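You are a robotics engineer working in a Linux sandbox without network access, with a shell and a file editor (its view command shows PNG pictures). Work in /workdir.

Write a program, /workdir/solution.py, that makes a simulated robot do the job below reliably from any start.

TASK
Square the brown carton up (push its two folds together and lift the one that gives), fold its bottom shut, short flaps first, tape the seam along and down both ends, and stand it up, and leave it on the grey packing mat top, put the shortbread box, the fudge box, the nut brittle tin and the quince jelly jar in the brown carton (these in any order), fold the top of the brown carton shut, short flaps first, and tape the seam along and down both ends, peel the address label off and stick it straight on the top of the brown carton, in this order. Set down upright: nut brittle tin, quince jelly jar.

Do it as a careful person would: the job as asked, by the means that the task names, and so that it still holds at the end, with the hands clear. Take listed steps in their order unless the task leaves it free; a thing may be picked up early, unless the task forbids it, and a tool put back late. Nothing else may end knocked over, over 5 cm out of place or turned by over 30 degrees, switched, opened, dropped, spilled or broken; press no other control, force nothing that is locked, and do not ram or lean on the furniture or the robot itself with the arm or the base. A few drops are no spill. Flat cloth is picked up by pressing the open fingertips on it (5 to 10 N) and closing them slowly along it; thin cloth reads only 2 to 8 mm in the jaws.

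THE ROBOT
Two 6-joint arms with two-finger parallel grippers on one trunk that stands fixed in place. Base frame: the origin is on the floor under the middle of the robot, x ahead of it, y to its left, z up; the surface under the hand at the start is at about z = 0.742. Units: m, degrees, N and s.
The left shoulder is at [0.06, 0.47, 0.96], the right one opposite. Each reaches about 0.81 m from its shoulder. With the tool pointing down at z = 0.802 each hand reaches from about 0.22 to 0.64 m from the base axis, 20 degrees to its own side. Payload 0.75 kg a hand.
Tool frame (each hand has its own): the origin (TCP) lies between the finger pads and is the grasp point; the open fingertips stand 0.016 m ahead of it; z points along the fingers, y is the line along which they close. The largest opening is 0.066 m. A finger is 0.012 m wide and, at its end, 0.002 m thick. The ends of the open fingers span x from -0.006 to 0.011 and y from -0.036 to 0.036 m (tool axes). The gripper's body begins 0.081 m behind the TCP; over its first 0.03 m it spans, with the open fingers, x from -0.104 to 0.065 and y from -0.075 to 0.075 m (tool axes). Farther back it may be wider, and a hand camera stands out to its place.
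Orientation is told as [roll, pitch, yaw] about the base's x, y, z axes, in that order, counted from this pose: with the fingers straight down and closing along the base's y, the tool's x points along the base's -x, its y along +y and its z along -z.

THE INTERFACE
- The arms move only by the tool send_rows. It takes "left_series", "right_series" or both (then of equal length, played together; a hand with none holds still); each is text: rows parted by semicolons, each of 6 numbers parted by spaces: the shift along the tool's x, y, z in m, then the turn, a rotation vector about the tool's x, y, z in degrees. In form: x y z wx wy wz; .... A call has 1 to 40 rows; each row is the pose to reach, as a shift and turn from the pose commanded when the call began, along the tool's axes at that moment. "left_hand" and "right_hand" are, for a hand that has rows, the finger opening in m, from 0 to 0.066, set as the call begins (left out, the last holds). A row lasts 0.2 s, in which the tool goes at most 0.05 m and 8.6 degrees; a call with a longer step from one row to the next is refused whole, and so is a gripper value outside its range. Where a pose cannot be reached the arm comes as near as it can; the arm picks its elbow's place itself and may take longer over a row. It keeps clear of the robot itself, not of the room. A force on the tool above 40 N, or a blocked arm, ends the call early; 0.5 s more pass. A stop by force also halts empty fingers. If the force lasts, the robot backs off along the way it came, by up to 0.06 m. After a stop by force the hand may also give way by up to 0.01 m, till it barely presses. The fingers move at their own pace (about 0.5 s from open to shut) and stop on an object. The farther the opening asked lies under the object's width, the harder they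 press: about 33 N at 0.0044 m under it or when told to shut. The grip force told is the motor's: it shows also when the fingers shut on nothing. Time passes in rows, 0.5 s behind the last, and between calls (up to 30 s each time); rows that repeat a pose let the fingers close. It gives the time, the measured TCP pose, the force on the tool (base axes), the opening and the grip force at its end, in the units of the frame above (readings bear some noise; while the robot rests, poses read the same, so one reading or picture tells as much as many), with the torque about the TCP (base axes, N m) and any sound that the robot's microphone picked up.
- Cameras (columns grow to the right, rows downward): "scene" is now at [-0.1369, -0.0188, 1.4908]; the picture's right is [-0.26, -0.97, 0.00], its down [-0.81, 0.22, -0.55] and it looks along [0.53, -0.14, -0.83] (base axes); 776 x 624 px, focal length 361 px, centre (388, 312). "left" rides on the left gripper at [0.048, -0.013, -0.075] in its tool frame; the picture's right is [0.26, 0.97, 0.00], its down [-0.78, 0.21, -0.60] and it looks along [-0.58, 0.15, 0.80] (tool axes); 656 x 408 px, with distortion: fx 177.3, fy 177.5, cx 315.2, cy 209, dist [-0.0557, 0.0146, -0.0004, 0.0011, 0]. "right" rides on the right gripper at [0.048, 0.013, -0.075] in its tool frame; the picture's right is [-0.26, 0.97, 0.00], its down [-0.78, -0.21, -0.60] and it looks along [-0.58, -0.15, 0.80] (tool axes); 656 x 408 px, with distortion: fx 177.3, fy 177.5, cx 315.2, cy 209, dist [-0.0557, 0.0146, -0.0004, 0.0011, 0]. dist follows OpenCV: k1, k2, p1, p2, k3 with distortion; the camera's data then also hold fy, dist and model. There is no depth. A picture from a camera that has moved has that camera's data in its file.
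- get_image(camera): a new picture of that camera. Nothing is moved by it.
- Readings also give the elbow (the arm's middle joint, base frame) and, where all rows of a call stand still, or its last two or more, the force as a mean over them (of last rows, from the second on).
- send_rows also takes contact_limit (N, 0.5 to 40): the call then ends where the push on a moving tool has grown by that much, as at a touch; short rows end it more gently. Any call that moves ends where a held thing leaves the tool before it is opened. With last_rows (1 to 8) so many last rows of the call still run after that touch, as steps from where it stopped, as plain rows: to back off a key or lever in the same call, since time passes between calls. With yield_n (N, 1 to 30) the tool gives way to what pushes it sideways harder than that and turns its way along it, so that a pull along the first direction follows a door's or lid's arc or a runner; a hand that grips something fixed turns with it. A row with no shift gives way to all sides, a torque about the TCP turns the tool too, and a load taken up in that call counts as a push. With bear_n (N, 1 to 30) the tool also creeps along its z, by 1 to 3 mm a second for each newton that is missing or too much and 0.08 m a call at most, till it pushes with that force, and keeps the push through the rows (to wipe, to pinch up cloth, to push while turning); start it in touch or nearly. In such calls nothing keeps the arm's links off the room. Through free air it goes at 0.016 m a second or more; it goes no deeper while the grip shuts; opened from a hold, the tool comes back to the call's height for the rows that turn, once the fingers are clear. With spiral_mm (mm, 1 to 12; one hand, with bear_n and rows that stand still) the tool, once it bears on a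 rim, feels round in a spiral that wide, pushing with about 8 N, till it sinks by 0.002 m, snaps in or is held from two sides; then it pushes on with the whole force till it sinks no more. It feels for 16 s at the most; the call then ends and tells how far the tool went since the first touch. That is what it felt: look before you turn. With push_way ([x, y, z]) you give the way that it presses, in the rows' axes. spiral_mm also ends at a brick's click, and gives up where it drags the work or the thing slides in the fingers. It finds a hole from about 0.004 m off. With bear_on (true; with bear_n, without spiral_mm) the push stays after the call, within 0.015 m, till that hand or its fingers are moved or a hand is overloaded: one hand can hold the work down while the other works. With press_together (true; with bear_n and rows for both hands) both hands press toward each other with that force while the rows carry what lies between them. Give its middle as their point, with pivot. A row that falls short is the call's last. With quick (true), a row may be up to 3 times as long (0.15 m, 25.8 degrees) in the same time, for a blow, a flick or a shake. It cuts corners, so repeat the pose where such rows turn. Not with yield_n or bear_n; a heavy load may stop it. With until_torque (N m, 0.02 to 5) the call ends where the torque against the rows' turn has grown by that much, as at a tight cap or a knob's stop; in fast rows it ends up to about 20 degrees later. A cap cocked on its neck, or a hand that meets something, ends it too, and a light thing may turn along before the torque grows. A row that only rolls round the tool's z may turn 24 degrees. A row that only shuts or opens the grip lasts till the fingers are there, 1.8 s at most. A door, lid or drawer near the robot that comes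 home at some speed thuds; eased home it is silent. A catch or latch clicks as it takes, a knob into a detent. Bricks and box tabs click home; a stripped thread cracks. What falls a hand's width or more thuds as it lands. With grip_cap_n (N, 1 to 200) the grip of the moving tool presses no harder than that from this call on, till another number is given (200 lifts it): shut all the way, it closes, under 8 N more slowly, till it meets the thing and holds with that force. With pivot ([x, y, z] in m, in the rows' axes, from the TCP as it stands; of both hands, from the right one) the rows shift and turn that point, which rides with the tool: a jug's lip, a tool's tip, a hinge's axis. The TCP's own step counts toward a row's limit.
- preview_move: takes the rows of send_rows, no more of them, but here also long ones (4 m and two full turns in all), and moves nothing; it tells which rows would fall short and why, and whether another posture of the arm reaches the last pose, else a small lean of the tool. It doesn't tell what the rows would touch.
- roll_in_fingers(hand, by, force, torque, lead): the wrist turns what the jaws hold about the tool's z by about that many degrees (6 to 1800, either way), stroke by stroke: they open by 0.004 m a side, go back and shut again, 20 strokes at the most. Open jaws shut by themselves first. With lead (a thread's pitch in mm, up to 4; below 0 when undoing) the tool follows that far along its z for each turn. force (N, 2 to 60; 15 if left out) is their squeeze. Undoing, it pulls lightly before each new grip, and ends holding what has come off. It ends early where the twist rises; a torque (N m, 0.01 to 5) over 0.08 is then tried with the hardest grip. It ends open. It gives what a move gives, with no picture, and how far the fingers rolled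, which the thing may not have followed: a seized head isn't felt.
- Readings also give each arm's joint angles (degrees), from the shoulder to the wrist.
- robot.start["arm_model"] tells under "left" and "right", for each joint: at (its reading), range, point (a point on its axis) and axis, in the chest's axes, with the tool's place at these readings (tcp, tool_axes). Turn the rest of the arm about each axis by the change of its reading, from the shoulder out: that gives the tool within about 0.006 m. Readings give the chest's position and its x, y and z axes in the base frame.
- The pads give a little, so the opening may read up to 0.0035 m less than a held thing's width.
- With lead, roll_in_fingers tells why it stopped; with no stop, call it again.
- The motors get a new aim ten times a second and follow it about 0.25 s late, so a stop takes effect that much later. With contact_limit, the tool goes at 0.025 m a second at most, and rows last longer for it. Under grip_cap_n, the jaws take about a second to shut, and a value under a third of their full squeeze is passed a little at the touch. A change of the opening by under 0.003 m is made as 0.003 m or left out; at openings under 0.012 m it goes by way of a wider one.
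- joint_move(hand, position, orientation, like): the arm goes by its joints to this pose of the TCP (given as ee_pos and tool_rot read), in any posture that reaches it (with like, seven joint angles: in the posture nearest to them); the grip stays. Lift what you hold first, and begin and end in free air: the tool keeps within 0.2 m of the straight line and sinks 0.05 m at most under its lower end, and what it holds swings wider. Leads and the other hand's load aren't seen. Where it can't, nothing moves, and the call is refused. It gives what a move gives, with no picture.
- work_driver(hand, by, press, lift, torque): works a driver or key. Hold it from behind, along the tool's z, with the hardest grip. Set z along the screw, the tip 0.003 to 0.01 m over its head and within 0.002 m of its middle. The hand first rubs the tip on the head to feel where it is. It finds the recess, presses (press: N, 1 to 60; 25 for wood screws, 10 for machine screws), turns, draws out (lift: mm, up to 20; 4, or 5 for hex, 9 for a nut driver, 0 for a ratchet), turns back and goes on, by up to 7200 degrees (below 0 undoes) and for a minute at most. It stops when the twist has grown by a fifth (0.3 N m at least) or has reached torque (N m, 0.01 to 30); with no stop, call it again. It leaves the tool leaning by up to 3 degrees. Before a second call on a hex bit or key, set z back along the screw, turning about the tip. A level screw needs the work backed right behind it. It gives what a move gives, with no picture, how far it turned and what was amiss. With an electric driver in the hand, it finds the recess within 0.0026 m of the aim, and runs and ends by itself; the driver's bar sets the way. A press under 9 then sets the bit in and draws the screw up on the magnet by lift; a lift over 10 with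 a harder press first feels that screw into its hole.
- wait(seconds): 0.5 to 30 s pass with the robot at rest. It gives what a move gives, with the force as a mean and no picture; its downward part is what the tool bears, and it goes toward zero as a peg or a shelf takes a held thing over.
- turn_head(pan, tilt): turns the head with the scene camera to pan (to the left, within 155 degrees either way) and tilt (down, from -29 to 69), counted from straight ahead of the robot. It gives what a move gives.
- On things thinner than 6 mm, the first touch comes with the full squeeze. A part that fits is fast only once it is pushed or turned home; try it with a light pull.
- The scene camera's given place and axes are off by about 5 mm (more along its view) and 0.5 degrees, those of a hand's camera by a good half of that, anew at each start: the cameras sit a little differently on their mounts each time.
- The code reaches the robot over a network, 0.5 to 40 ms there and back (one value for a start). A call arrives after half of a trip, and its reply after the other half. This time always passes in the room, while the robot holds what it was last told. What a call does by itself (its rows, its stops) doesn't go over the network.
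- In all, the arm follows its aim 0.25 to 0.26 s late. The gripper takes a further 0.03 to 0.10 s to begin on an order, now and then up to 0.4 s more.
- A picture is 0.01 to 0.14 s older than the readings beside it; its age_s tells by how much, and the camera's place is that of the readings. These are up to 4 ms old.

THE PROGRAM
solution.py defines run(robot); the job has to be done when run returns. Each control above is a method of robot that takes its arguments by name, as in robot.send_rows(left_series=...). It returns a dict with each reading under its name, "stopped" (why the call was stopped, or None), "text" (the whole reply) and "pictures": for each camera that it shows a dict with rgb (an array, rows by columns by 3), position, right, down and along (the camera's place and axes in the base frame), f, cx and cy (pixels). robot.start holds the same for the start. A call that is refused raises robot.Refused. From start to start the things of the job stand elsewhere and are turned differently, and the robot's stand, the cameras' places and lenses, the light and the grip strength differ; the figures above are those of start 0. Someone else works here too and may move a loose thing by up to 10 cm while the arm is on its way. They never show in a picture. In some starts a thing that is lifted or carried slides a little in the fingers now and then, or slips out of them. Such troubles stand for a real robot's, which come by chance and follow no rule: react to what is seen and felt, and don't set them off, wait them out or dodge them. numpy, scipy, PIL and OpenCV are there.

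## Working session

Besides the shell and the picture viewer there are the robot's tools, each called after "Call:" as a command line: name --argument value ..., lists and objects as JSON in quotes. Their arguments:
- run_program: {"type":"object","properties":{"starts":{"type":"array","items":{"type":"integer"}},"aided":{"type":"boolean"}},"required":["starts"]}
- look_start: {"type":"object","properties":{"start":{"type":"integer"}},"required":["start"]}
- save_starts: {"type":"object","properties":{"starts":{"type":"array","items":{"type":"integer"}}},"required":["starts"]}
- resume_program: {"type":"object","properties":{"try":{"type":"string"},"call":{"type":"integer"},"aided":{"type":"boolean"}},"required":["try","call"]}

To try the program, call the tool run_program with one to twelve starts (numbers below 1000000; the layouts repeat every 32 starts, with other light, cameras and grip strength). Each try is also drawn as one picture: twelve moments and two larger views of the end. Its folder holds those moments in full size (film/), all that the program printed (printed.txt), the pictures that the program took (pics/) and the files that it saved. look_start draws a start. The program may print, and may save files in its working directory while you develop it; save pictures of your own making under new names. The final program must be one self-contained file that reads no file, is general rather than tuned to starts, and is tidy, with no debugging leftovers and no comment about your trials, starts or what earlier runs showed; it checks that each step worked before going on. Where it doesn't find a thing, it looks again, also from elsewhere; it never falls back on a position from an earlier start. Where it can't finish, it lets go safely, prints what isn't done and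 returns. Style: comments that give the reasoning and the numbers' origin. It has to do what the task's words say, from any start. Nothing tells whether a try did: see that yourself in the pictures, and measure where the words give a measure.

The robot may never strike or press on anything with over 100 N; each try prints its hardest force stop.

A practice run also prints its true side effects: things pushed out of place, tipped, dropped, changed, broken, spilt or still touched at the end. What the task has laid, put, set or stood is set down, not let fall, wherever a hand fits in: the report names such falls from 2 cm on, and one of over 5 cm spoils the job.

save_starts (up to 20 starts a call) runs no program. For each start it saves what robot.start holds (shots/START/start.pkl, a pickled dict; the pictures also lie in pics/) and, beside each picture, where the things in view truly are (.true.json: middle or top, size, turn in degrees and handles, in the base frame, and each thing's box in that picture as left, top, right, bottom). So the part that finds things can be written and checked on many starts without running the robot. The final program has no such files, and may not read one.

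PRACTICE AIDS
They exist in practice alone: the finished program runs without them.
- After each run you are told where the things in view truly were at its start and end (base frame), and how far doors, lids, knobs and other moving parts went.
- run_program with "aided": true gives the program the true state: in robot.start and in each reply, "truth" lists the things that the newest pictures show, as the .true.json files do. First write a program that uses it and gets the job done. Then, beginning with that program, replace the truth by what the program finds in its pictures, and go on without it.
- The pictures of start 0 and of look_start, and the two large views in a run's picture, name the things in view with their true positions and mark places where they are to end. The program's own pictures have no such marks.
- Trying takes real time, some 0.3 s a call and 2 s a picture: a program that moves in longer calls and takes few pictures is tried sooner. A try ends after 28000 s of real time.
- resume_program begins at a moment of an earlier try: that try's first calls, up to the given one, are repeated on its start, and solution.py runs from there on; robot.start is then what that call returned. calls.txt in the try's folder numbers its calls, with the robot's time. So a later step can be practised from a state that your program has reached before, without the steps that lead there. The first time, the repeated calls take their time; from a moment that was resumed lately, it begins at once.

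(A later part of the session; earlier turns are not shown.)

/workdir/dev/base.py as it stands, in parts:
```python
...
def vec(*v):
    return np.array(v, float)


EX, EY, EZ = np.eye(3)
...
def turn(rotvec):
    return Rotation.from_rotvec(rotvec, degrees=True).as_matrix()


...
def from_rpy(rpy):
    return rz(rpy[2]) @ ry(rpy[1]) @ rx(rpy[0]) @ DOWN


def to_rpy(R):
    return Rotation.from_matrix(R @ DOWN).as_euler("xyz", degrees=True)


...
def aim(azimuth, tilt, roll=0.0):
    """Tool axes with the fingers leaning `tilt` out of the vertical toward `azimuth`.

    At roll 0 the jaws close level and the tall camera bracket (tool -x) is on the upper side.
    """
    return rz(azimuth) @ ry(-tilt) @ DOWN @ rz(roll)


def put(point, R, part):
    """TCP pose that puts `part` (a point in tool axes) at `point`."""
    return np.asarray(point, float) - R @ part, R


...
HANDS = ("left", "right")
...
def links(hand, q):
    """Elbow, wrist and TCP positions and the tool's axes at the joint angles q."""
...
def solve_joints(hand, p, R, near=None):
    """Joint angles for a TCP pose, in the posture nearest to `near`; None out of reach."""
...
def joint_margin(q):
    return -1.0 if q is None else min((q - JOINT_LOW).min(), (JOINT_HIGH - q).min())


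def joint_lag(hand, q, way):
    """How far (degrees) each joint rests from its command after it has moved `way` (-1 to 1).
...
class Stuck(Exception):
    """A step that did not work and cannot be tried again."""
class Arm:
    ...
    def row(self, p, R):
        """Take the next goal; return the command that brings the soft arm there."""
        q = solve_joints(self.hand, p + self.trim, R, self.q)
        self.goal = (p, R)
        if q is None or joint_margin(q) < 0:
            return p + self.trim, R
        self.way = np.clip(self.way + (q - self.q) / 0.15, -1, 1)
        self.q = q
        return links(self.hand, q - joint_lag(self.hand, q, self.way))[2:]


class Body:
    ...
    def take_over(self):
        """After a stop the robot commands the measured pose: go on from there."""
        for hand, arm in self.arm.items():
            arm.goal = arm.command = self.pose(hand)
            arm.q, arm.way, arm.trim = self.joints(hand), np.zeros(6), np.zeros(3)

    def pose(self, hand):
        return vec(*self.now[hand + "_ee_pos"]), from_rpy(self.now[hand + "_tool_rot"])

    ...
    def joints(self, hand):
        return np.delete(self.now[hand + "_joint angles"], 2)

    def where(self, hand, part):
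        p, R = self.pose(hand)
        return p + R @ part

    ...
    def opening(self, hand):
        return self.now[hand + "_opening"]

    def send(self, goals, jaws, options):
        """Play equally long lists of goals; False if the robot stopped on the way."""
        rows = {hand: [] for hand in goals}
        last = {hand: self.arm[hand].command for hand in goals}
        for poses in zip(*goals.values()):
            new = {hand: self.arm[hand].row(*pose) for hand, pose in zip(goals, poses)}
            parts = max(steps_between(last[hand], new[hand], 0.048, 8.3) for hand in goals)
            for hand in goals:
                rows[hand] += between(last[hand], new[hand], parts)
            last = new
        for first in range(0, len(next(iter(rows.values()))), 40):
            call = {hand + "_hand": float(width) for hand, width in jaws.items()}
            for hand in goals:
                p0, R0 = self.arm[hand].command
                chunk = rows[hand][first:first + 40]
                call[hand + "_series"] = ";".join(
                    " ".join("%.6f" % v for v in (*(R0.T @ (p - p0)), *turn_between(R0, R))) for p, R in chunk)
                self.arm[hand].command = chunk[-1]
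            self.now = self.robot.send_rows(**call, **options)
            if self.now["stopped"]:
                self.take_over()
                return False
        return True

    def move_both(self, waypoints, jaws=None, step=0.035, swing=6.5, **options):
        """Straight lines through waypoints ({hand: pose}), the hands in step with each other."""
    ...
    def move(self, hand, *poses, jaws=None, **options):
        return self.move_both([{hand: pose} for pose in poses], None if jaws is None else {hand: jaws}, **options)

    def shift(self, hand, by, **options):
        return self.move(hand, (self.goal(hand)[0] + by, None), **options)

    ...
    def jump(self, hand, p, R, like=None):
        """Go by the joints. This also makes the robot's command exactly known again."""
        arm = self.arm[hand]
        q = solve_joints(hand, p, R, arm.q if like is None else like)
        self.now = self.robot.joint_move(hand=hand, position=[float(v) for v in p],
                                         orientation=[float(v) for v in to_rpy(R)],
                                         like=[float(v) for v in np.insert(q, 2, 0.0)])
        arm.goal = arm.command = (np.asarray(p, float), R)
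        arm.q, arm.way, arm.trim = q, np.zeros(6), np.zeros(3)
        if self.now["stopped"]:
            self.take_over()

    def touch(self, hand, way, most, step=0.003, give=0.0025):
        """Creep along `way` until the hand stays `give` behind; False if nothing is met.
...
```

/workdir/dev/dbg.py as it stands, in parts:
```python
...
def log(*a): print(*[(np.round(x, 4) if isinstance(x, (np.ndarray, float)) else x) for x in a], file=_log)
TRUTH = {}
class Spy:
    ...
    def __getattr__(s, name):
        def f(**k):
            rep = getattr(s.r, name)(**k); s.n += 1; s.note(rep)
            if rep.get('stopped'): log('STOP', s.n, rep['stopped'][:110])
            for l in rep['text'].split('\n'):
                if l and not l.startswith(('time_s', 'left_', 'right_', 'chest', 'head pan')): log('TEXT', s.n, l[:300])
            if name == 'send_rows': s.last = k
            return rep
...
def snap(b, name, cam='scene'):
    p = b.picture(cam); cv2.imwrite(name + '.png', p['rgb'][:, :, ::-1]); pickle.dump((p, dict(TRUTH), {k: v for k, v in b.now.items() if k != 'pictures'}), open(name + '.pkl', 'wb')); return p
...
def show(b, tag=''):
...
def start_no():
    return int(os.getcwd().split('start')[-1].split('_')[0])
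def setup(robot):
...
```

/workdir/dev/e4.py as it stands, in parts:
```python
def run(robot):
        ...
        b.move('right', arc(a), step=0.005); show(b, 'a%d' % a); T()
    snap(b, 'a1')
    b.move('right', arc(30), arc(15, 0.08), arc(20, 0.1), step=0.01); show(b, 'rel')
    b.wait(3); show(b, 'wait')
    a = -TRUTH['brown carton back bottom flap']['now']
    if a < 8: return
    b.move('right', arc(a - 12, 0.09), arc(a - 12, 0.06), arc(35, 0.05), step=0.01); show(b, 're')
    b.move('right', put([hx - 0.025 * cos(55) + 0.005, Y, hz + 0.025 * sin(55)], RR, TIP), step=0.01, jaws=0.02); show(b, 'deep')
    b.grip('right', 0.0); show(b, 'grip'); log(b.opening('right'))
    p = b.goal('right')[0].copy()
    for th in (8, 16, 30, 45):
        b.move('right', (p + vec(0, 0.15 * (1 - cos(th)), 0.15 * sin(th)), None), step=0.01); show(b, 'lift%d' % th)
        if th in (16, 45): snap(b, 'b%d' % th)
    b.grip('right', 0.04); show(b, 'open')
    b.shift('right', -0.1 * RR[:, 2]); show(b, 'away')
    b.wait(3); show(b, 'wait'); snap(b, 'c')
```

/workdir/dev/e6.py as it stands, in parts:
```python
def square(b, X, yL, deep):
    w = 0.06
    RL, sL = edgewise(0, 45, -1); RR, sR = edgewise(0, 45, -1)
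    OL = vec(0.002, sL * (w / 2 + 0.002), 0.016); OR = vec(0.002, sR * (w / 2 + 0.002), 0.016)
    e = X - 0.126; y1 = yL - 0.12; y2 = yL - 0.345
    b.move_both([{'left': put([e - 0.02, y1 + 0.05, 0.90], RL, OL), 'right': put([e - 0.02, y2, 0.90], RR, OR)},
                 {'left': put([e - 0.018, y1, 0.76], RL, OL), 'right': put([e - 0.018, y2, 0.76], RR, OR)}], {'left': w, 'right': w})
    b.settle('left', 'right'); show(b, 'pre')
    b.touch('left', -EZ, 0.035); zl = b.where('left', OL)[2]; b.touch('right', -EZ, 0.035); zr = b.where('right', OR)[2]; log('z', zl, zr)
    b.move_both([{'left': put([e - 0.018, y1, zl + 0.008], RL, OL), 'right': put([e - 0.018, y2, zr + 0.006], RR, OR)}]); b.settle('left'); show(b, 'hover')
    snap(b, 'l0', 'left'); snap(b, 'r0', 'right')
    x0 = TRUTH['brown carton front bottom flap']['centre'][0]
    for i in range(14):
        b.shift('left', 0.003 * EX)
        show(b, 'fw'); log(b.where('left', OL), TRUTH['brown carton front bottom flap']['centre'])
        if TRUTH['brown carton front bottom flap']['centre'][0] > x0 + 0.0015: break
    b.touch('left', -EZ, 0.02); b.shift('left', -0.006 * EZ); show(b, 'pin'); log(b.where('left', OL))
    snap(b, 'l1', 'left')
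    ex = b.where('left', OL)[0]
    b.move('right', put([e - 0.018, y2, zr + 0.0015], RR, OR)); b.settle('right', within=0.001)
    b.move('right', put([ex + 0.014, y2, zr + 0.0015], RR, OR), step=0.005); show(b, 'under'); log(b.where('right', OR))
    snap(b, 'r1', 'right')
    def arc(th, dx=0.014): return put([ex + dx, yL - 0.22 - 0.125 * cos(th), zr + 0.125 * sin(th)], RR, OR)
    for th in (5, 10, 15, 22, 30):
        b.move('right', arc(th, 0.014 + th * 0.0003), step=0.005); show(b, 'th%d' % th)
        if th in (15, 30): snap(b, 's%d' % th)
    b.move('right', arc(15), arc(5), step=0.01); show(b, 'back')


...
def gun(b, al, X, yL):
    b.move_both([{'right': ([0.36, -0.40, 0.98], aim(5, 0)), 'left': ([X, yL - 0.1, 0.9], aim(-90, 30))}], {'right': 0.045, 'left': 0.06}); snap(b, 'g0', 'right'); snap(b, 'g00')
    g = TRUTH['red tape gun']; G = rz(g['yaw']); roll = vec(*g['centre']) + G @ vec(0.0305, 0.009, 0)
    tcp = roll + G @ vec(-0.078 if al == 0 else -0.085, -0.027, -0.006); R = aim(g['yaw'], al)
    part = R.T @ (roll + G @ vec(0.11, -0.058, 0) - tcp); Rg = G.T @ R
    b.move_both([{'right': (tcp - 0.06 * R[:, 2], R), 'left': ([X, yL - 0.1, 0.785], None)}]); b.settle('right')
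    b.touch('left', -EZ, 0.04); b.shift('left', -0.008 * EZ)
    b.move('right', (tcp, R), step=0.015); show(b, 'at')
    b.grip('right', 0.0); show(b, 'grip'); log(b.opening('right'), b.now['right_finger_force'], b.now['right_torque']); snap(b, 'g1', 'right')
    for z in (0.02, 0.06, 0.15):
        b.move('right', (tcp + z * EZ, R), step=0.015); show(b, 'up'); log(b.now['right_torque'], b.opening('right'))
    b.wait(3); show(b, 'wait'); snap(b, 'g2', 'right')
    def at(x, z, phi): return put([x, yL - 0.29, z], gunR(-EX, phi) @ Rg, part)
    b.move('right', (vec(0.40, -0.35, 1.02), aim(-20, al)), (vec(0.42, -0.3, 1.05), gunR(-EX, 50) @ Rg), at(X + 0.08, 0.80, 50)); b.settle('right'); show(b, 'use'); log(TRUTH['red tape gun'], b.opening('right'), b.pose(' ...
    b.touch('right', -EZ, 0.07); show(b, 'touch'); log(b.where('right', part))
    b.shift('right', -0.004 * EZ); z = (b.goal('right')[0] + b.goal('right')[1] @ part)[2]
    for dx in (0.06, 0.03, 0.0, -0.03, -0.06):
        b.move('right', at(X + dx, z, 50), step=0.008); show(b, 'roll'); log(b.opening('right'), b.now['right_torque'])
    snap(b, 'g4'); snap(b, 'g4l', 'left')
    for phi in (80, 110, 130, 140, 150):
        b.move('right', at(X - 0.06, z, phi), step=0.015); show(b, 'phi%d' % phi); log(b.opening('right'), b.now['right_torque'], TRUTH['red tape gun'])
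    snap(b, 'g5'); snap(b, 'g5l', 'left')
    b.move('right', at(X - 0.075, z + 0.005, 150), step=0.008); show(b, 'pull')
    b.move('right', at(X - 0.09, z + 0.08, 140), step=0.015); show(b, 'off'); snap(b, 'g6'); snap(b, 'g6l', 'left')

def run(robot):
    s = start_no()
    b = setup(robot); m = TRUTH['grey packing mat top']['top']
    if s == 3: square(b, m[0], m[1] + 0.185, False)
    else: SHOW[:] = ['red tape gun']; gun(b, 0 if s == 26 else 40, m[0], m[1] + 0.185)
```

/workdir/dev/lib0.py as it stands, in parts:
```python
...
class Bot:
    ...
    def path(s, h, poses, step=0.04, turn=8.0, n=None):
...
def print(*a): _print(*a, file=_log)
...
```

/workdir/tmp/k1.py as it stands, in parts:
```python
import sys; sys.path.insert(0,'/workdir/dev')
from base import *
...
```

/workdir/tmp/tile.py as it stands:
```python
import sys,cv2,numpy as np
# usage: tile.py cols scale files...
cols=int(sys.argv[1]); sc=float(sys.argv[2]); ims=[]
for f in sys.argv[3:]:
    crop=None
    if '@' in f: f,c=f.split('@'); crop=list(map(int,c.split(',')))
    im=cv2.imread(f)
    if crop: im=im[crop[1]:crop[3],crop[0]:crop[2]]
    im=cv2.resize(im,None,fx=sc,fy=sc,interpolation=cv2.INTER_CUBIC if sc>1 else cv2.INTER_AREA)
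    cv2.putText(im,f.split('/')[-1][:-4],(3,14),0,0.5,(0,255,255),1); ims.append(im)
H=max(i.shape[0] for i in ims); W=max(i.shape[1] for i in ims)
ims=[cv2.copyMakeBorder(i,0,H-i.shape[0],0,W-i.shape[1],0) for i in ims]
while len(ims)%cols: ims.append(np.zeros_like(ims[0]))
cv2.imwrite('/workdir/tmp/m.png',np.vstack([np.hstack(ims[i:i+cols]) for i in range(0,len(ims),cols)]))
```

View /workdir/tmp/m.png

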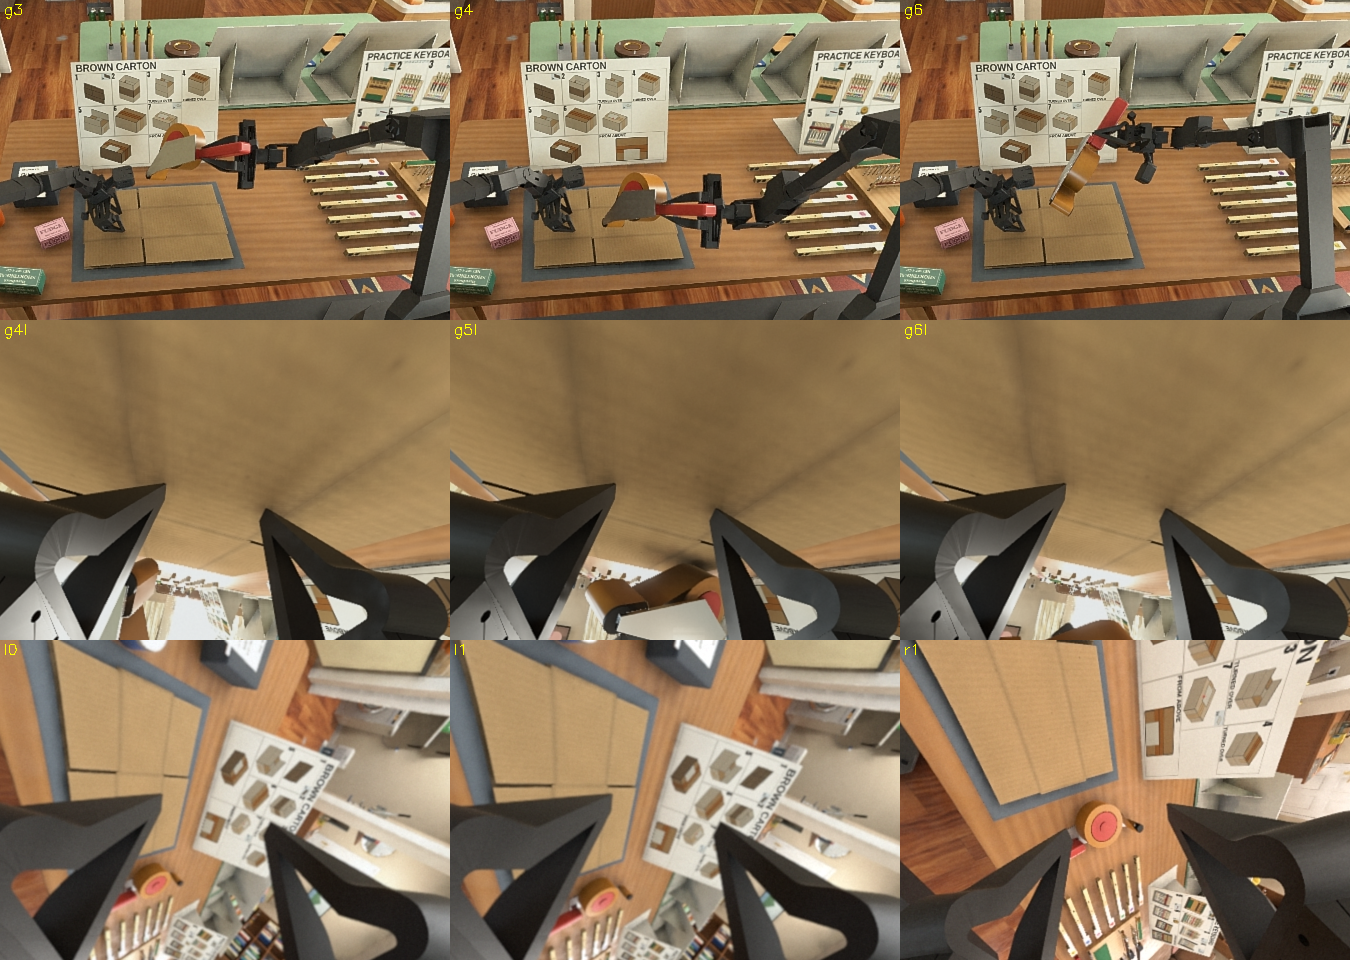

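```bash
cd /workdir && python3 - <<'E'
s=open('dev/dbg.py').read()
s=s.replace("if l and not l.startswith(('time_s', 'left_', 'right_', 'chest', 'head pan')): log('TEXT', s.n, l[:300])","if l and l != 'taken' and 'joints allow' not in l and not l.startswith(('time_s', 'left_', 'right_', 'chest', 'head pan')): log('TEXT', s.n, l[:160])")
s=s.replace("return int(os.getcwd().split('start')[-1].split('_')[0])","return int(os.environ.get('FAKE') or os.getcwd().split('start')[-1].split('_')[0])")
open('dev/dbg.py','w').write(s)
s=open('dev/base.py').read()
s=s.replace('''        q = solve_joints(self.hand, p + self.trim, R, self.q)
        self.goal = (p, R)
        if q is None or joint_margin(q) < 0:
            return p + self.trim, R
''','''        q = solve_joints(self.hand, p + self.trim, R, self.q)
        if joint_margin(q) < min(0.0, joint_margin(self.q)) - 0.5:
            raise Stuck("the %s hand cannot reach %s %s" % (self.hand, np.round(p, 3), q if q is None else q.round()))
        self.goal = (p, R)
''')
s=s.replace('''            if self.now["stopped"]:
                self.take_over()
                return False
        return True''','''            if self.now["stopped"] or "out of reach" in self.now["text"]:
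                self.take_over()
                return False
        return True''')
s=s.replace('''        q = solve_joints(hand, p, R, arm.q if like is None else like)
''','''        q = solve_joints(hand, p, R, arm.q if like is None else like)
        if joint_margin(q) < -8:
            raise Stuck("the %s hand cannot reach %s %s" % (hand, np.round(p, 3), q if q is None else q.round()))
''')
open('dev/base.py','w').write(s)
E
cat > dev/fake.py <<'E'
"""dry run: python3 dev/fake.py START  (ideal arms, static world, table stops the fingertips)"""
import sys, os, json, pickle, runpy, glob, traceback
sys.path.insert(0, '/workdir/dev')
from base import *
N = int(sys.argv[1]); os.environ['FAKE'] = str(N); os.makedirs('/workdir/tmp/fake', exist_ok=True); os.chdir('/workdir/tmp/fake')
S = pickle.load(open(f'/workdir/shots/{N % 32}/start.pkl', 'rb'))
things = {}
for f in glob.glob(f'/workdir/shots/{N % 32}/pics/*.true.json'):
    for t in json.load(open(f))['things']: things[t['name']] = t
m = things['grey packing mat top']['top']
things.setdefault('red tape gun', dict(name='red tape gun', centre=[m[0] + 0.019, m[1] - 0.303, 0.769], yaw=5.0, tilt=0, handles=[[m[0] - 0.073, m[1] - 0.328, 0.769]]))
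class Fake:
    class Refused(Exception): pass
    def __init__(s):
        s.start = dict(S, truth=list(things.values())); s.t = 0; s.n = 0
        s.cmd = {h: (vec(*S[h + '_ee_pos']), from_rpy(S[h + '_tool_rot'])) for h in HANDS}
        s.q = {h: np.delete(S[h + '_joint angles'], 2) for h in HANDS}; s.w = {h: 0.066 for h in HANDS}; s.way = {h: np.zeros(6) for h in HANDS}
    def reply(s):
        r = dict(S, stopped=None, text='', time_s=s.t, truth=list(things.values())); s.n += 1
        for h in HANDS:
            q = s.q[h] + joint_lag(h, s.q[h], s.way[h]); p, R = links(h, q)[2:]
            low = min((p + R @ vec(0.002, y, 0.016))[2] for y in (-s.w[h] / 2 - .002, s.w[h] / 2 + .002)); p = p + EZ * max(0, 0.743 - low)
            r.update({h + '_ee_pos': list(p), h + '_tool_rot': list(to_rpy(R)), h + '_opening': s.w[h], h + '_joint angles': list(np.insert(q, 2, 0))})
        return r
    def send_rows(s, **k):
        for h in HANDS:
            if h + '_series' in k:
                p0, R0 = s.cmd[h]; rows = k[h + '_series'].split(';'); s.w[h] = k.get(h + '_hand', s.w[h])
                for row in rows:
                    v = vec(*map(float, row.split())); s.cmd[h] = (p0 + R0 @ v[:3], R0 @ turn(v[3:])); q = solve_joints(h, *s.cmd[h], s.q[h])
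                    if np.abs(q - s.q[h]).max() > 25: print('FAST JOINT', s.n, h, s.q[h].round(), q.round())
                    s.way[h] = np.clip(s.way[h] + (q - s.q[h]) / 0.15, -1, 1); s.q[h] = q
        s.t += 0.2 * len(rows) + 0.5; return s.reply()
    def joint_move(s, hand, position, orientation, like):
        s.cmd[hand] = (vec(*position), from_rpy(orientation)); s.q[hand] = solve_joints(hand, *s.cmd[hand], np.delete(like, 2)); s.t += 2; s.way[hand] *= 0; return s.reply()
    def get_image(s, camera): return dict(S, text='', stopped=None, truth=list(things.values()))
    def turn_head(s, **k): return s.reply()
    def wait(s, seconds): s.t += seconds; return s.reply()
F = Fake()
try: runpy.run_path('/workdir/solution.py')['run'](F); print('fake', N, 'ok: calls', F.n, 'time %.0f' % F.t)
except Exception: print('fake', N, 'calls', F.n, ''.join(l for l in traceback.format_exc().splitlines(True) if 'solution.py' not in l and '^^' not in l)[-900:])
E
python3 - <<'E'
s=open('/workdir/dev/e6.py').read()
s=s.replace("""    b.move_both([{'left': put([e - 0.02, y1 + 0.05, 0.90], RL, OL), 'right': put([e - 0.02, y2, 0.90], RR, OR)},
                 {""","""    b.jump('right', *put([e, y2, 0.90], RR, OR), like=vec(57, 20, 130, -90, 40, -110)); b.jump('left', *put([e, y1 + 0.05, 0.90], RL, OL))
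    b.move_both([{""")
s=s.replace("show(b, 'fw'); log(b.where('left', OL), TRUTH['brown carton front bottom flap']['centre'])\n        ","")
s=s.replace("b.touch('left', -EZ, 0.02); b.shift","show(b, 'fw'); log(b.where('left', OL)); b.touch('left', -EZ, 0.02); b.shift")
s=s.replace("snap(b, 'g00')","b.move('right', ([0.36, -0.25, 1.05], aim(5, 0))); snap(b, 'g00'); b.move('right', ([0.36, -0.40, 0.98], aim(5, 0)))")
s=s.replace("g = TRUTH['red tape gun']; G","g = TRUTH.get('red tape gun', dict(centre=[0.479, -0.413, 0.769], yaw=5)); G")
s=s.replace("-0.078 if al == 0 else -0.085","-0.080")
s=s.replace("; log(b.now['right_torque'], b.opening('right'))","").replace("; log(b.opening('right'), b.now['right_torque'], TRUTH['red tape gun'])","").replace("log(TRUTH['red tape gun'], b.opening('right'), b.pose('right')); ","")
s=s.replace("; log(b.opening('right'), b.now['right_torque'])","; log(b.opening('right'))")
s=s.replace("b.touch('right', -EZ, 0.07); show","b.touch('right', -EZ, 0.07, give=0.006); show").replace("b.shift('right', -0.004 * EZ); z","z")
s=s.replace("gun(b, 0 if s == 26 else 40,","gun(b, 31 if s == 26 else 40,")
s=s.replace("(80, 110, 130, 140, 150)","(70, 90, 105)").replace("at(X - 0.075, z + 0.005, 150)","at(X - 0.075, z + 0.005, 105)").replace("at(X - 0.09, z + 0.08, 140)","at(X - 0.09, z + 0.06, 90)")
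s=s.replace("[X, yL - 0.1, 0.9], aim(-90, 30))","[X, yL - 0.1, 0.9], aim(-90, 45))")
open('/workdir/dev/e6.py','w').write(s)
E
./mk e6; for s in 3 26 58; do python3 dev/fake.py $s; done
```

```text
fake 3 ok: calls 51 time 47
fake 26 ok: calls 60 time 65
FAST JOINT 6 right [  8.  -4. 144.  -9.  11.  11.] [  7.   1. 149.  16.  -5. -14.]
FAST JOINT 23 right [  5.  -2. 141.  19.  -1. -18.] [  5.  -4. 140.  -9.   2.  10.]
FAST JOINT 25 right [  5.  -9. 138.  -2.   9.   3.] [ 12. -12. 137. -30.  16.  38.]
fake 58 ok: calls 60 time 66
```

Call:
run_program --starts '[3,26,58]' --aided true

```text
start 3: the program ran to its end; ended at 49 s after 59 calls; force stops 0; side effects: parcel front bottom is still touched; picture: runs/015_start3/film.png
truly, at the start (base frame, m): grey packing mat top top [0.46, -0.11, 0.741], turned -90.0 degrees; shortbread box middle [0.375, 0.25, 0.76], turned -2.0 degrees; brown carton inside top [0.415, -0.035, 0.82], turned -90.0 degrees; fudge box middle [0.316, 0.156, 0.758], turned 25.0 degrees; nut brittle tin middle [0.424, 0.127, 0.771], turned -161.0 degrees; quince jelly jar middle [0.48, 0.274, 0.769], turned -54.0 degrees; address label middle [0.58, 0.2, 0.815], turned -90.0 degrees; brown carton front bottom flap middle [0.371, -0.035, 0.743], turned to 0.0 degrees (shut 90.0, open 0.0); brown carton left bottom flap middle [0.375, 0.0, 0.75], turned to 0.0 degrees (shut 90.0, open 0.0); brown carton back bottom flap middle [0.371, -0.185, 0.752], turned to 0.0 degrees (shut 90.0, open 0.0); brown carton left wall middle [0.46, 0.0, 0.75], turned to 2.0 degrees (shut 90.0, open 0.0); brown carton back wall middle [0.46, -0.185, 0.752], turned to 178.0 degrees (shut 90.0, open 0.0); label feeder middle [0.606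, 0.2, 0.777], turned -90.0 degrees; brown carton left top flap middle [0.545, 0.0, 0.75], turned to 0.0 degrees (shut 90.0, open 0.0); brown carton front top flap middle [0.549, -0.035, 0.743], turned to 0.0 degrees (shut 90.0, open 0.0); brown carton back top flap middle [0.549, -0.185, 0.752], turned to 0.0 degrees (shut 90.0, open 0.0)
truly, at the end (base frame, m): grey packing mat top top [0.46, -0.11, 0.741], turned -90.0 degrees; shortbread box middle [0.375, 0.25, 0.76], turned -2.0 degrees; brown carton inside top [0.426, -0.027, 0.82], turned -84.0 degrees; fudge box middle [0.316, 0.156, 0.758], turned 25.0 degrees; nut brittle tin middle [0.424, 0.127, 0.771], turned -161.0 degrees; quince jelly jar middle [0.48, 0.274, 0.769], turned -54.0 degrees; address label middle [0.58, 0.2, 0.815], turned -90.0 degrees; brown carton front bottom flap middle [0.382, -0.032, 0.743], turned to -0.1 degrees (shut 90.0, open 0.0); brown carton left bottom flap middle [0.382, 0.003, 0.75], turned to 0.5 degrees (shut 90.0, open 0.0); brown carton right bottom flap middle [0.406, -0.215, 0.746], turned to 0.5 degrees (shut 90.0, open 0.0); brown carton back bottom flap middle [0.398, -0.181, 0.753], turned to -0.3 degrees (shut 90.0, open 0.0); brown carton left wall middle [0.466, 0.013, 0.75], turned to 2.0 degrees (shut 90.0, open 0.0); brown carton back wall middle [0.487, -0.171, 0.752], turned to 178.0 degrees (shut 90.0, open 0.0); red tape gun middle [0.479, -0.413, 0.769], turned 5.0 degrees; brown carton front top flap middle [0.559, -0.013, 0.744], turned to 0.7 degrees (shut 90.0, open 0.0); brown carton left top flap middle [0.551, 0.022, 0.75], turned to -0.3 degrees (shut 90.0, open 0.0)
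truly, parts that move: brown carton front bottom flap turns from 90 (shut) to 0 (open) degrees: 0 at the start, -4 to 0 on the way, -0.1 at the end; brown carton left bottom flap turns from 90 (shut) to 0 (open) degrees: 0 at the start, 0 to 0.5 on the way, 0.5 at the end; brown carton back bottom flap turns from 90 (shut) to 0 (open) degrees: 0 at the start, -3.4 to 0 on the way, -0.3 at the end; brown carton left wall turns from 90 (shut) to 0 (open) degrees: 2 at the start, 2 to 15.3 on the way, 2 at the end; brown carton back wall turns from 90 (shut) to 0 (open) degrees: 178 at the start, 164.7 to 178 on the way, 178 at the end; brown carton left top flap turns from 90 (shut) to 0 (open) degrees: 0 at the start, -0.3 to 0 on the way, -0.3 at the end; brown carton front top flap turns from 90 (shut) to 0 (open) degrees: 0 at the start, 0 to 0.7 on the way, 0.7 at the end; brown carton back top flap turns from 90 (shut) to 0 (open) degrees: 0 at the start, 0 to 0.1 on the way, 0.1 at the end

start 26: the program ran to its end; ended at 66 s after 71 calls; force stops 1, the hardest at 42 N; side effects: parcel left is still touched; picture: runs/015_start26/film.png
truly, at the start (base frame, m): grey packing mat top top [0.46, -0.11, 0.741], turned -90.0 degrees; shortbread box middle [0.315, 0.218, 0.76], turned 80.0 degrees; brown carton inside top [0.415, -0.035, 0.82], turned -90.0 degrees; fudge box middle [0.446, 0.148, 0.758], turned -69.0 degrees; nut brittle tin middle [0.624, 0.066, 0.772], turned 6.0 degrees; quince jelly jar middle [0.51, 0.304, 0.769], turned 175.0 degrees; address label middle [0.58, 0.2, 0.815], turned -90.0 degrees; brown carton back bottom flap middle [0.371, -0.185, 0.752], turned to 0.0 degrees (shut 90.0, open 0.0); brown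 carton front bottom flap middle [0.371, -0.035, 0.743], turned to 0.0 degrees (shut 90.0, open 0.0); brown carton back wall middle [0.46, -0.185, 0.752], turned to 178.0 degrees (shut 90.0, open 0.0); brown carton left bottom flap middle [0.375, 0.0, 0.75], turned to 0.0 degrees (shut 90.0, open 0.0); brown carton left wall middle [0.46, 0.0, 0.75], turned to 2.0 degrees (shut 90.0, open 0.0); brown carton back top flap middle [0.549, -0.185, 0.752], turned to 0.0 degrees (shut 90.0, open 0.0); brown carton front top flap middle [0.549, -0.035, 0.743], turned to 0.0 degrees (shut 90.0, open 0.0); brown carton left top flap middle [0.545, 0.0, 0.75], turned to 0.0 degrees (shut 90.0, open 0.0); red tape gun middle [0.479, -0.413, 0.769], turned 5.0 degrees
truly, at the end (base frame, m): grey packing mat top top [0.46, -0.11, 0.741], turned -90.0 degrees; shortbread box middle [0.315, 0.218, 0.76], turned 80.0 degrees; brown carton inside top [0.42, -0.038, 0.82], turned -91.0 degrees; fudge box middle [0.446, 0.148, 0.758], turned -69.0 degrees; nut brittle tin middle [0.624, 0.066, 0.772], turned 6.0 degrees; quince jelly jar middle [0.51, 0.304, 0.769], turned 175.0 degrees; address label middle [0.58, 0.2, 0.815], turned -90.0 degrees; brown carton left wall middle [0.465, -0.004, 0.75], turned to 2.0 degrees (shut 90.0, open 0.0); brown carton left top flap middle [0.55, -0.005, 0.75], turned to 0.0 degrees (shut 90.0, open 0.0); brown carton front top flap middle [0.553, -0.04, 0.743], turned to 0.0 degrees (shut 90.0, open 0.0); brown carton left bottom flap middle [0.38, -0.003, 0.75], turned to 0.0 degrees (shut 90.0, open 0.0); brown carton front bottom flap middle [0.375, -0.038, 0.743], turned to 0.0 degrees (shut 90.0, open 0.0); brown carton back wall middle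 [0.462, -0.189, 0.752], turned to 178.0 degrees (shut 90.0, open 0.0); brown carton back top flap middle [0.551, -0.19, 0.752], turned to 0.0 degrees (shut 90.0, open 0.0); brown carton back bottom flap middle [0.374, -0.188, 0.752], turned to 0.0 degrees (shut 90.0, open 0.0); label feeder middle [0.606, 0.2, 0.777], turned -90.0 degrees
truly, parts that move: brown carton back bottom flap turns from 90 (shut) to 0 (open) degrees: 0 at the start, 0 to 0 on the way, 0 at the end; brown carton front bottom flap turns from 90 (shut) to 0 (open) degrees: 0 at the start, 0 to 0 on the way, 0 at the end; brown carton back wall turns from 90 (shut) to 0 (open) degrees: 178 at the start, 178 to 178 on the way, 178 at the end; brown carton left bottom flap turns from 90 (shut) to 0 (open) degrees: 0 at the start, 0 to 0 on the way, 0 at the end; brown carton left wall turns from 90 (shut) to 0 (open) degrees: 2 at the start, 2 to 2 on the way, 2 at the end; brown carton back top flap turns from 90 (shut) to 0 (open) degrees: 0 at the start, 0 to 0 on the way, 0 at the end; brown carton front top flap turns from 90 (shut) to 0 (open) degrees: 0 at the start, 0 to 0 on the way, 0 at the end; brown carton left top flap turns from 90 (shut) to 0 (open) degrees: 0 at the start, 0 to 0 on the way, 0 at the end

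start 58: the program ran to its end; ended at 60 s after 65 calls; force stops 0; side effects: none; picture: runs/015_start58/film.png
truly, at the start (base frame, m): brown carton middle [0.46, -0.035, 0.743], turned -90.0 degrees; grey packing mat top top [0.46, -0.11, 0.741], turned -90.0 degrees; shortbread box middle [0.315, 0.218, 0.76], turned 80.0 degrees; brown carton inside top [0.415, -0.035, 0.82], turned -90.0 degrees; fudge box middle [0.446, 0.148, 0.758], turned -69.0 degrees; nut brittle tin middle [0.624, 0.066, 0.772], turned 6.0 degrees; quince jelly jar middle [0.51, 0.304, 0.769], turned 175.0 degrees; address label middle [0.58, 0.2, 0.815], turned -90.0 degrees; brown carton back bottom flap middle [0.371, -0.185, 0.752], turned to 0.0 degrees (shut 90.0, open 0.0); brown carton front bottom flap middle [0.371, -0.035, 0.743], turned to 0.0 degrees (shut 90.0, open 0.0); brown carton left bottom flap middle [0.375, 0.0, 0.75], turned to 0.0 degrees (shut 90.0, open 0.0); brown carton back wall middle [0.46, -0.185, 0.752], turned to 178.0 degrees (shut 90.0, open 0.0); brown carton left wall middle [0.46, 0.0, 0.75], turned to 2.0 degrees (shut 90.0, open 0.0); label feeder middle [0.606, 0.2, 0.777], turned -90.0 degrees; brown carton back top flap middle [0.549, -0.185, 0.752], turned to 0.0 degrees (shut 90.0, open 0.0); brown carton front top flap middle [0.549, -0.035, 0.743], turned to 0.0 degrees (shut 90.0, open 0.0)
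truly, at the end (base frame, m): grey packing mat top top [0.46, -0.11, 0.741], turned -90.0 degrees; shortbread box middle [0.315, 0.218, 0.76], turned 80.0 degrees; brown carton inside top [0.415, -0.035, 0.82], turned -90.0 degrees; fudge box middle [0.446, 0.148, 0.758], turned -69.0 degrees; nut brittle tin middle [0.624, 0.066, 0.772], turned 6.0 degrees; quince jelly jar middle [0.51, 0.304, 0.769], turned 175.0 degrees; address label middle [0.58, 0.2, 0.815], turned -90.0 degrees; brown carton left wall middle [0.46, 0.0, 0.75], turned to 2.0 degrees (shut 90.0, open 0.0); brown carton left top flap middle [0.545, 0.0, 0.75], turned to 0.0 degrees (shut 90.0, open 0.0); brown carton front top flap middle [0.549, -0.035, 0.743], turned to 0.0 degrees (shut 90.0, open 0.0); brown carton left bottom flap middle [0.375, 0.0, 0.75], turned to 0.0 degrees (shut 90.0, open 0.0); brown carton front bottom flap middle [0.371, -0.035, 0.743], turned to 0.0 degrees (shut 90.0, open 0.0); brown carton back wall middle [0.46, -0.185, 0.752], turned to 178.0 degrees (shut 90.0, open 0.0); brown carton back top flap middle [0.549, -0.185, 0.752], turned to 0.0 degrees (shut 90.0, open 0.0); brown carton back bottom flap middle [0.371, -0.185, 0.752], turned to 0.0 degrees (shut 90.0, open 0.0); label feeder middle [0.606, 0.2, 0.777], turned -90.0 degrees
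truly, parts that move: brown carton back bottom flap turns from 90 (shut) to 0 (open) degrees: 0 at the start, 0 to 0 on the way, 0 at the end; brown carton front bottom flap turns from 90 (shut) to 0 (open) degrees: 0 at the start, 0 to 0 on the way, 0 at the end; brown carton left bottom flap turns from 90 (shut) to 0 (open) degrees: 0 at the start, 0 to 0 on the way, 0 at the end; brown carton back wall turns from 90 (shut) to 0 (open) degrees: 178 at the start, 178 to 178 on the way, 178 at the end; brown carton left wall turns from 90 (shut) to 0 (open) degrees: 2 at the start, 2 to 2 on the way, 2 at the end; brown carton back top flap turns from 90 (shut) to 0 (open) degrees: 0 at the start, 0 to 0 on the way, 0 at the end; brown carton front top flap turns from 90 (shut) to 0 (open) degrees: 0 at the start, 0 to 0 on the way, 0 at the end; brown carton left top flap turns from 90 (shut) to 0 (open) degrees: 0 at the start, 0 to 0 on the way, 0 at the end
```

```bash
cd /workdir && for s in 3 26 58; do cat runs/015_start$s/log.txt | cut -c1-170; echo; done; python3 tmp/tile.py 3 1 runs/015_start26/g{3,4,6}.png@250,100,700,420 runs/015_start58/g{3,4,6}.png@250,100,700,420 runs/015_start3/{l1,r1}.png@100,0,550,320 runs/015_start3/s15.png@200,150,650,470
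```

```text
#9 pre wL2 | l e[0 1 0] F[ 1  0 -3] r e[1 0 0] F[2 1 3]
z 0.7376 0.7396
#30 hover wL2 | l e[ 0  2 -4] F[-1  7  3] r e[-1  2  0] F[ 1  3 -5]
#41 fw wL2 | l e[-2 -1 -3] F[-2  8  3] r e[-2  2  0] F[ 1  2 -4]
[ 0.3412 -0.0455  0.7424]
#44 pin wL2 | l e[ 0 -3  7] F[-3 10 10] r e[-2  1  0] F[ 2  2 -4]
[ 0.3435 -0.0482  0.7403]
#50 under wL2 | l e[ 4 -4  7] F[0 4 8] r e[-3  4  0] F[-4 -3  2]
[ 0.355  -0.2661  0.7408]
#52 th5 bR1 wL6 | l e[ 4 -3  7] F[0 6 7] r e[-1  3  0] F[-2  1 -5]
#53 th10 bB-1 bF-2 bR2 wL9 | l e[ 4 -3  7] F[-1  5  8] r e[-2  2 -2] F[-2  0 -6]
#54 th15 bB-2 bF-3 bR2 wL12 | l e[ 5 -3  7] F[0 5 7] r e[-2  1 -2] F[-2 -1 -6]
#56 th22 bB-3 bF-4 bR4 wL15 | l e[ 6 -3  7] F[0 4 7] r e[-2 -1 -3] F[ 0 -1 -7]
#57 th30 wL2 | l e[ 7 -2  7] F[0 3 5] r e[-2  3  0] F[-1  0 -4]
#59 back tF1 wL2 | l e[ 7 -2  7] F[-1  4  7] r e[0 2 1] F[1 0 2]

STOP 18 stopped in row 5 (right hand): the force on the tool passed its limit at 42 N (the readings are from after the
TEXT 18 stops so far: 1, the hardest at 42 N
TEXT 18 stopped in row 5 (right hand): the force on the tool passed its limit at 42 N (the readings are from after the stop); the commanded pose is now the measured one
#18 at wL2 gun[0.529, -0.411, 0.772] y5 t4 | l e[0 0 0] F[-4  3  3] r e[0 0 0] F[5 1 0]
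TEXT 19 stops so far: 1, the hardest at 42 N
#19 grip wL2 gun[0.529, -0.409, 0.769] y7 t0 | l e[0 0 0] F[-3  2  2] r e[-1  0  4] F[ 3  0 -5]
0.0 25.9 [0.03, -0.15, -0.03]
TEXT 21 stops so far: 1, the hardest at 42 N
#21 up wL2 gun[0.524, -0.41, 0.773] y6 t6 | l e[0 0 0] F[-3  1  1] r e[14  3 19] F[ 6  1 19]
TEXT 22 stops so far: 1, the hardest at 42 N
#22 up wL2 gun[0.513, -0.415, 0.769] y4 t0 | l e[0 0 0] F[-2  2  0] r e[1 1 5] F[-2  0 -5]
TEXT 23 stops so far: 1, the hardest at 42 N
#23 up wL2 gun[0.513, -0.415, 0.769] y4 t0 | l e[0 0 0] F[-1  0  1] r e[-1  1  4] F[ 1  1 -4]
TEXT 24 stops so far: 1, the hardest at 42 N
#24 wait wL2 gun[0.513, -0.415, 0.769] y4 t0 | l e[0 0 0] F[-2  1  0] r e[0 1 6] F[ 1  1 -4]
TEXT 26 stops so far: 1, the hardest at 42 N
TEXT 27 stops so far: 1, the hardest at 42 N
TEXT 28 stops so far: 1, the hardest at 42 N
#28 use wL2 wR2 | l e[0 0 0] F[-1  0  1] r e[0 1 0] F[-4  0  2]
TEXT 32 stops so far: 1, the hardest at 42 N
TEXT 33 stops so far: 1, the hardest at 42 N
TEXT 34 stops so far: 1, the hardest at 42 N
TEXT 35 stops so far: 1, the hardest at 42 N
TEXT 36 stops so far: 1, the hardest at 42 N
TEXT 37 stops so far: 1, the hardest at 42 N
TEXT 38 stops so far: 1, the hardest at 42 N
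TEXT 39 stops so far: 1, the hardest at 42 N
TEXT 40 stops so far: 1, the hardest at 42 N
TEXT 41 stops so far: 1, the hardest at 42 N
TEXT 42 stops so far: 1, the hardest at 42 N
TEXT 43 stops so far: 1, the hardest at 42 N
TEXT 44 stops so far: 1, the hardest at 42 N
TEXT 45 stops so far: 1, the hardest at 42 N
TEXT 46 stops so far: 1, the hardest at 42 N
TEXT 47 stops so far: 1, the hardest at 42 N
TEXT 48 stops so far: 1, the hardest at 42 N
TEXT 49 stops so far: 1, the hardest at 42 N
TEXT 50 stops so far: 1, the hardest at 42 N
TEXT 51 stops so far: 1, the hardest at 42 N
TEXT 52 stops so far: 1, the hardest at 42 N
TEXT 53 stops so far: 1, the hardest at 42 N
TEXT 54 stops so far: 1, the hardest at 42 N
TEXT 55 stops so far: 1, the hardest at 42 N
#55 touch wL2 gun[0.513, -0.415, 0.769] y4 t0 | l e[0 0 0] F[ 1 -1 -1] r e[-1  0 -2] F[1 0 2]
[ 0.5387 -0.2138  0.7261]
TEXT 56 stops so far: 1, the hardest at 42 N
#56 roll wL2 gun[0.513, -0.415, 0.769] y4 t0 | l e[0 0 0] F[1 0 0] r e[-1  0 -1] F[ 5  1 -4]
0.0
TEXT 57 stops so far: 1, the hardest at 42 N
#57 roll wL2 gun[0.513, -0.415, 0.769] y4 t0 | l e[0 0 0] F[ 1  0 -1] r e[0 0 0] F[ 5  1 -3]
0.0
TEXT 58 stops so far: 1, the hardest at 42 N
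#58 roll wL2 | l e[0 0 0] F[1 0 0] r e[ 0 -1 -1] F[ 5  1 -3]
0.0
TEXT 59 stops so far: 1, the hardest at 42 N
#59 roll wL2 | l e[0 0 0] F[ 1 -1  0] r e[ 0 -1 -1] F[ 3  1 -4]
0.0
TEXT 60 stops so far: 1, the hardest at 42 N
#60 roll wL2 | l e[0 0 0] F[ 2 -1  1] r e[ 1 -2  0] F[ 3  2 -4]
0.0
TEXT 63 stops so far: 1, the hardest at 42 N
#63 phi70 wL2 | l e[0 0 0] F[ 0 -1  0] r e[0 0 1] F[-3  0  2]
TEXT 64 stops so far: 1, the hardest at 42 N
#64 phi90 wL2 | l e[0 0 0] F[ 1 -1  0] r e[-1  1 -1] F[-4  1  1]
TEXT 65 stops so far: 1, the hardest at 42 N
#65 phi105 wL2 gun[0.513, -0.415, 0.769] y4 t0 | l e[0 0 0] F[ 0 -1  0] r e[-1  1 -1] F[-5 -1  2]
TEXT 68 stops so far: 1, the hardest at 42 N
#68 pull wL2 gun[0.513, -0.415, 0.769] y4 t0 | l e[0 0 0] F[ 1  0 -1] r e[ 0  0 -1] F[ 8  0 -3]
TEXT 69 stops so far: 1, the hardest at 42 N
#69 off wL2 | l e[0 0 0] F[1 0 0] r e[ 0  0 -2] F[ 6  1 -1]

TEXT 9 right hand out of reach, approached as far as the arm can: row 6 (row 6: the arm can't take that pose from this posture; short by 0.012 m and 3.0 degrees)
TEXT 12 right hand out of reach, approached as far as the arm can: row 1 (row 1: the arm can't take that pose from this posture; short by 0.009 m and 1.0 degrees)
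#12 at wL2 gun[0.479, -0.413, 0.769] y5 t0 | l e[0 0 0] F[-4  4  2] r e[0 0 0] F[0 1 2]
#13 grip wL2 gun[0.479, -0.413, 0.769] y5 t0 | l e[0 0 0] F[-4  3  2] r e[0 0 2] F[ 2  0 -2]
0.0 23.9 [0.0, -0.05, 0.1]
TEXT 15 right hand out of reach, approached as far as the arm can: row 1 (row 1: the arm can't take that pose from this posture; short by 0.017 m and 1.0 degrees)
#15 up wL2 gun[0.479, -0.413, 0.769] y5 t0 | l e[0 0 0] F[-3  2  1] r e[0 0 0] F[ 0 -1  0]
TEXT 16 right hand out of reach, approached as far as the arm can: row 1 (row 1: the arm can't take that pose from this posture; short by 0.015 m and 3.0 degrees)
#16 up wL2 gun[0.479, -0.413, 0.769] y5 t0 | l e[0 0 0] F[-2  4  2] r e[0 0 0] F[-4  1  1]
#17 up wL2 gun[0.479, -0.413, 0.769] y5 t0 | l e[0 0 0] F[-3  3  3] r e[6 1 6] F[ 1  0 -3]
#18 wait wL2 gun[0.479, -0.413, 0.769] y5 t0 | l e[0 0 0] F[-3  2  2] r e[6 1 7] F[ 2  0 -4]
#22 use wL2 | l e[ 1  0 -1] F[-1  1  2] r e[1 0 0] F[1 0 0]
#49 touch wL2 gun[0.479, -0.413, 0.769] y5 t0 | l e[ 1  0 -2] F[0 0 1] r e[ 2  1 -1] F[1 0 1]
[ 0.5444 -0.2137  0.7287]
#50 roll wL2 gun[0.479, -0.413, 0.769] y5 t0 | l e[ 1  0 -2] F[0 0 2] r e[2 1 0] F[ 5  2 -4]
0.0
#51 roll wL2 gun[0.479, -0.413, 0.769] y5 t0 | l e[ 1  0 -2] F[-1  1  0] r e[ 3  1 -1] F[ 5  1 -4]
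0.0
#52 roll wL2 gun[0.479, -0.413, 0.769] y5 t0 | l e[ 1  0 -2] F[-1  1  0] r e[ 2  1 -2] F[ 4  1 -4]
0.0
#53 roll wL2 | l e[ 1  0 -2] F[-1  1  1] r e[ 3  2 -2] F[ 5  1 -3]
0.0
#54 roll wL2 | l e[ 1  0 -2] F[-1  1  1] r e[ 2  2 -2] F[ 3  3 -4]
0.0
#57 phi70 wL2 | l e[ 1  0 -2] F[-1  1  0] r e[ 3  3 -2] F[-3 -1  1]
#58 phi90 wL2 gun[0.479, -0.413, 0.769] y5 t0 | l e[ 1  0 -2] F[-1  1  0] r e[1 1 0] F[-4 -1  1]
#59 phi105 wL2 gun[0.479, -0.413, 0.769] y5 t0 | l e[ 1  0 -2] F[-1  0  1] r e[2 1 0] F[-6 -1  0]
#62 pull wL2 gun[0.479, -0.413, 0.769] y5 t0 | l e[ 1  0 -2] F[-1  0  0] r e[2 0 0] F[ 7  1 -1]
#63 off wL2 | l e[ 1  0 -3] F[0 0 0] r e[ 1  0 -1] F[ 5  2 -1]
```

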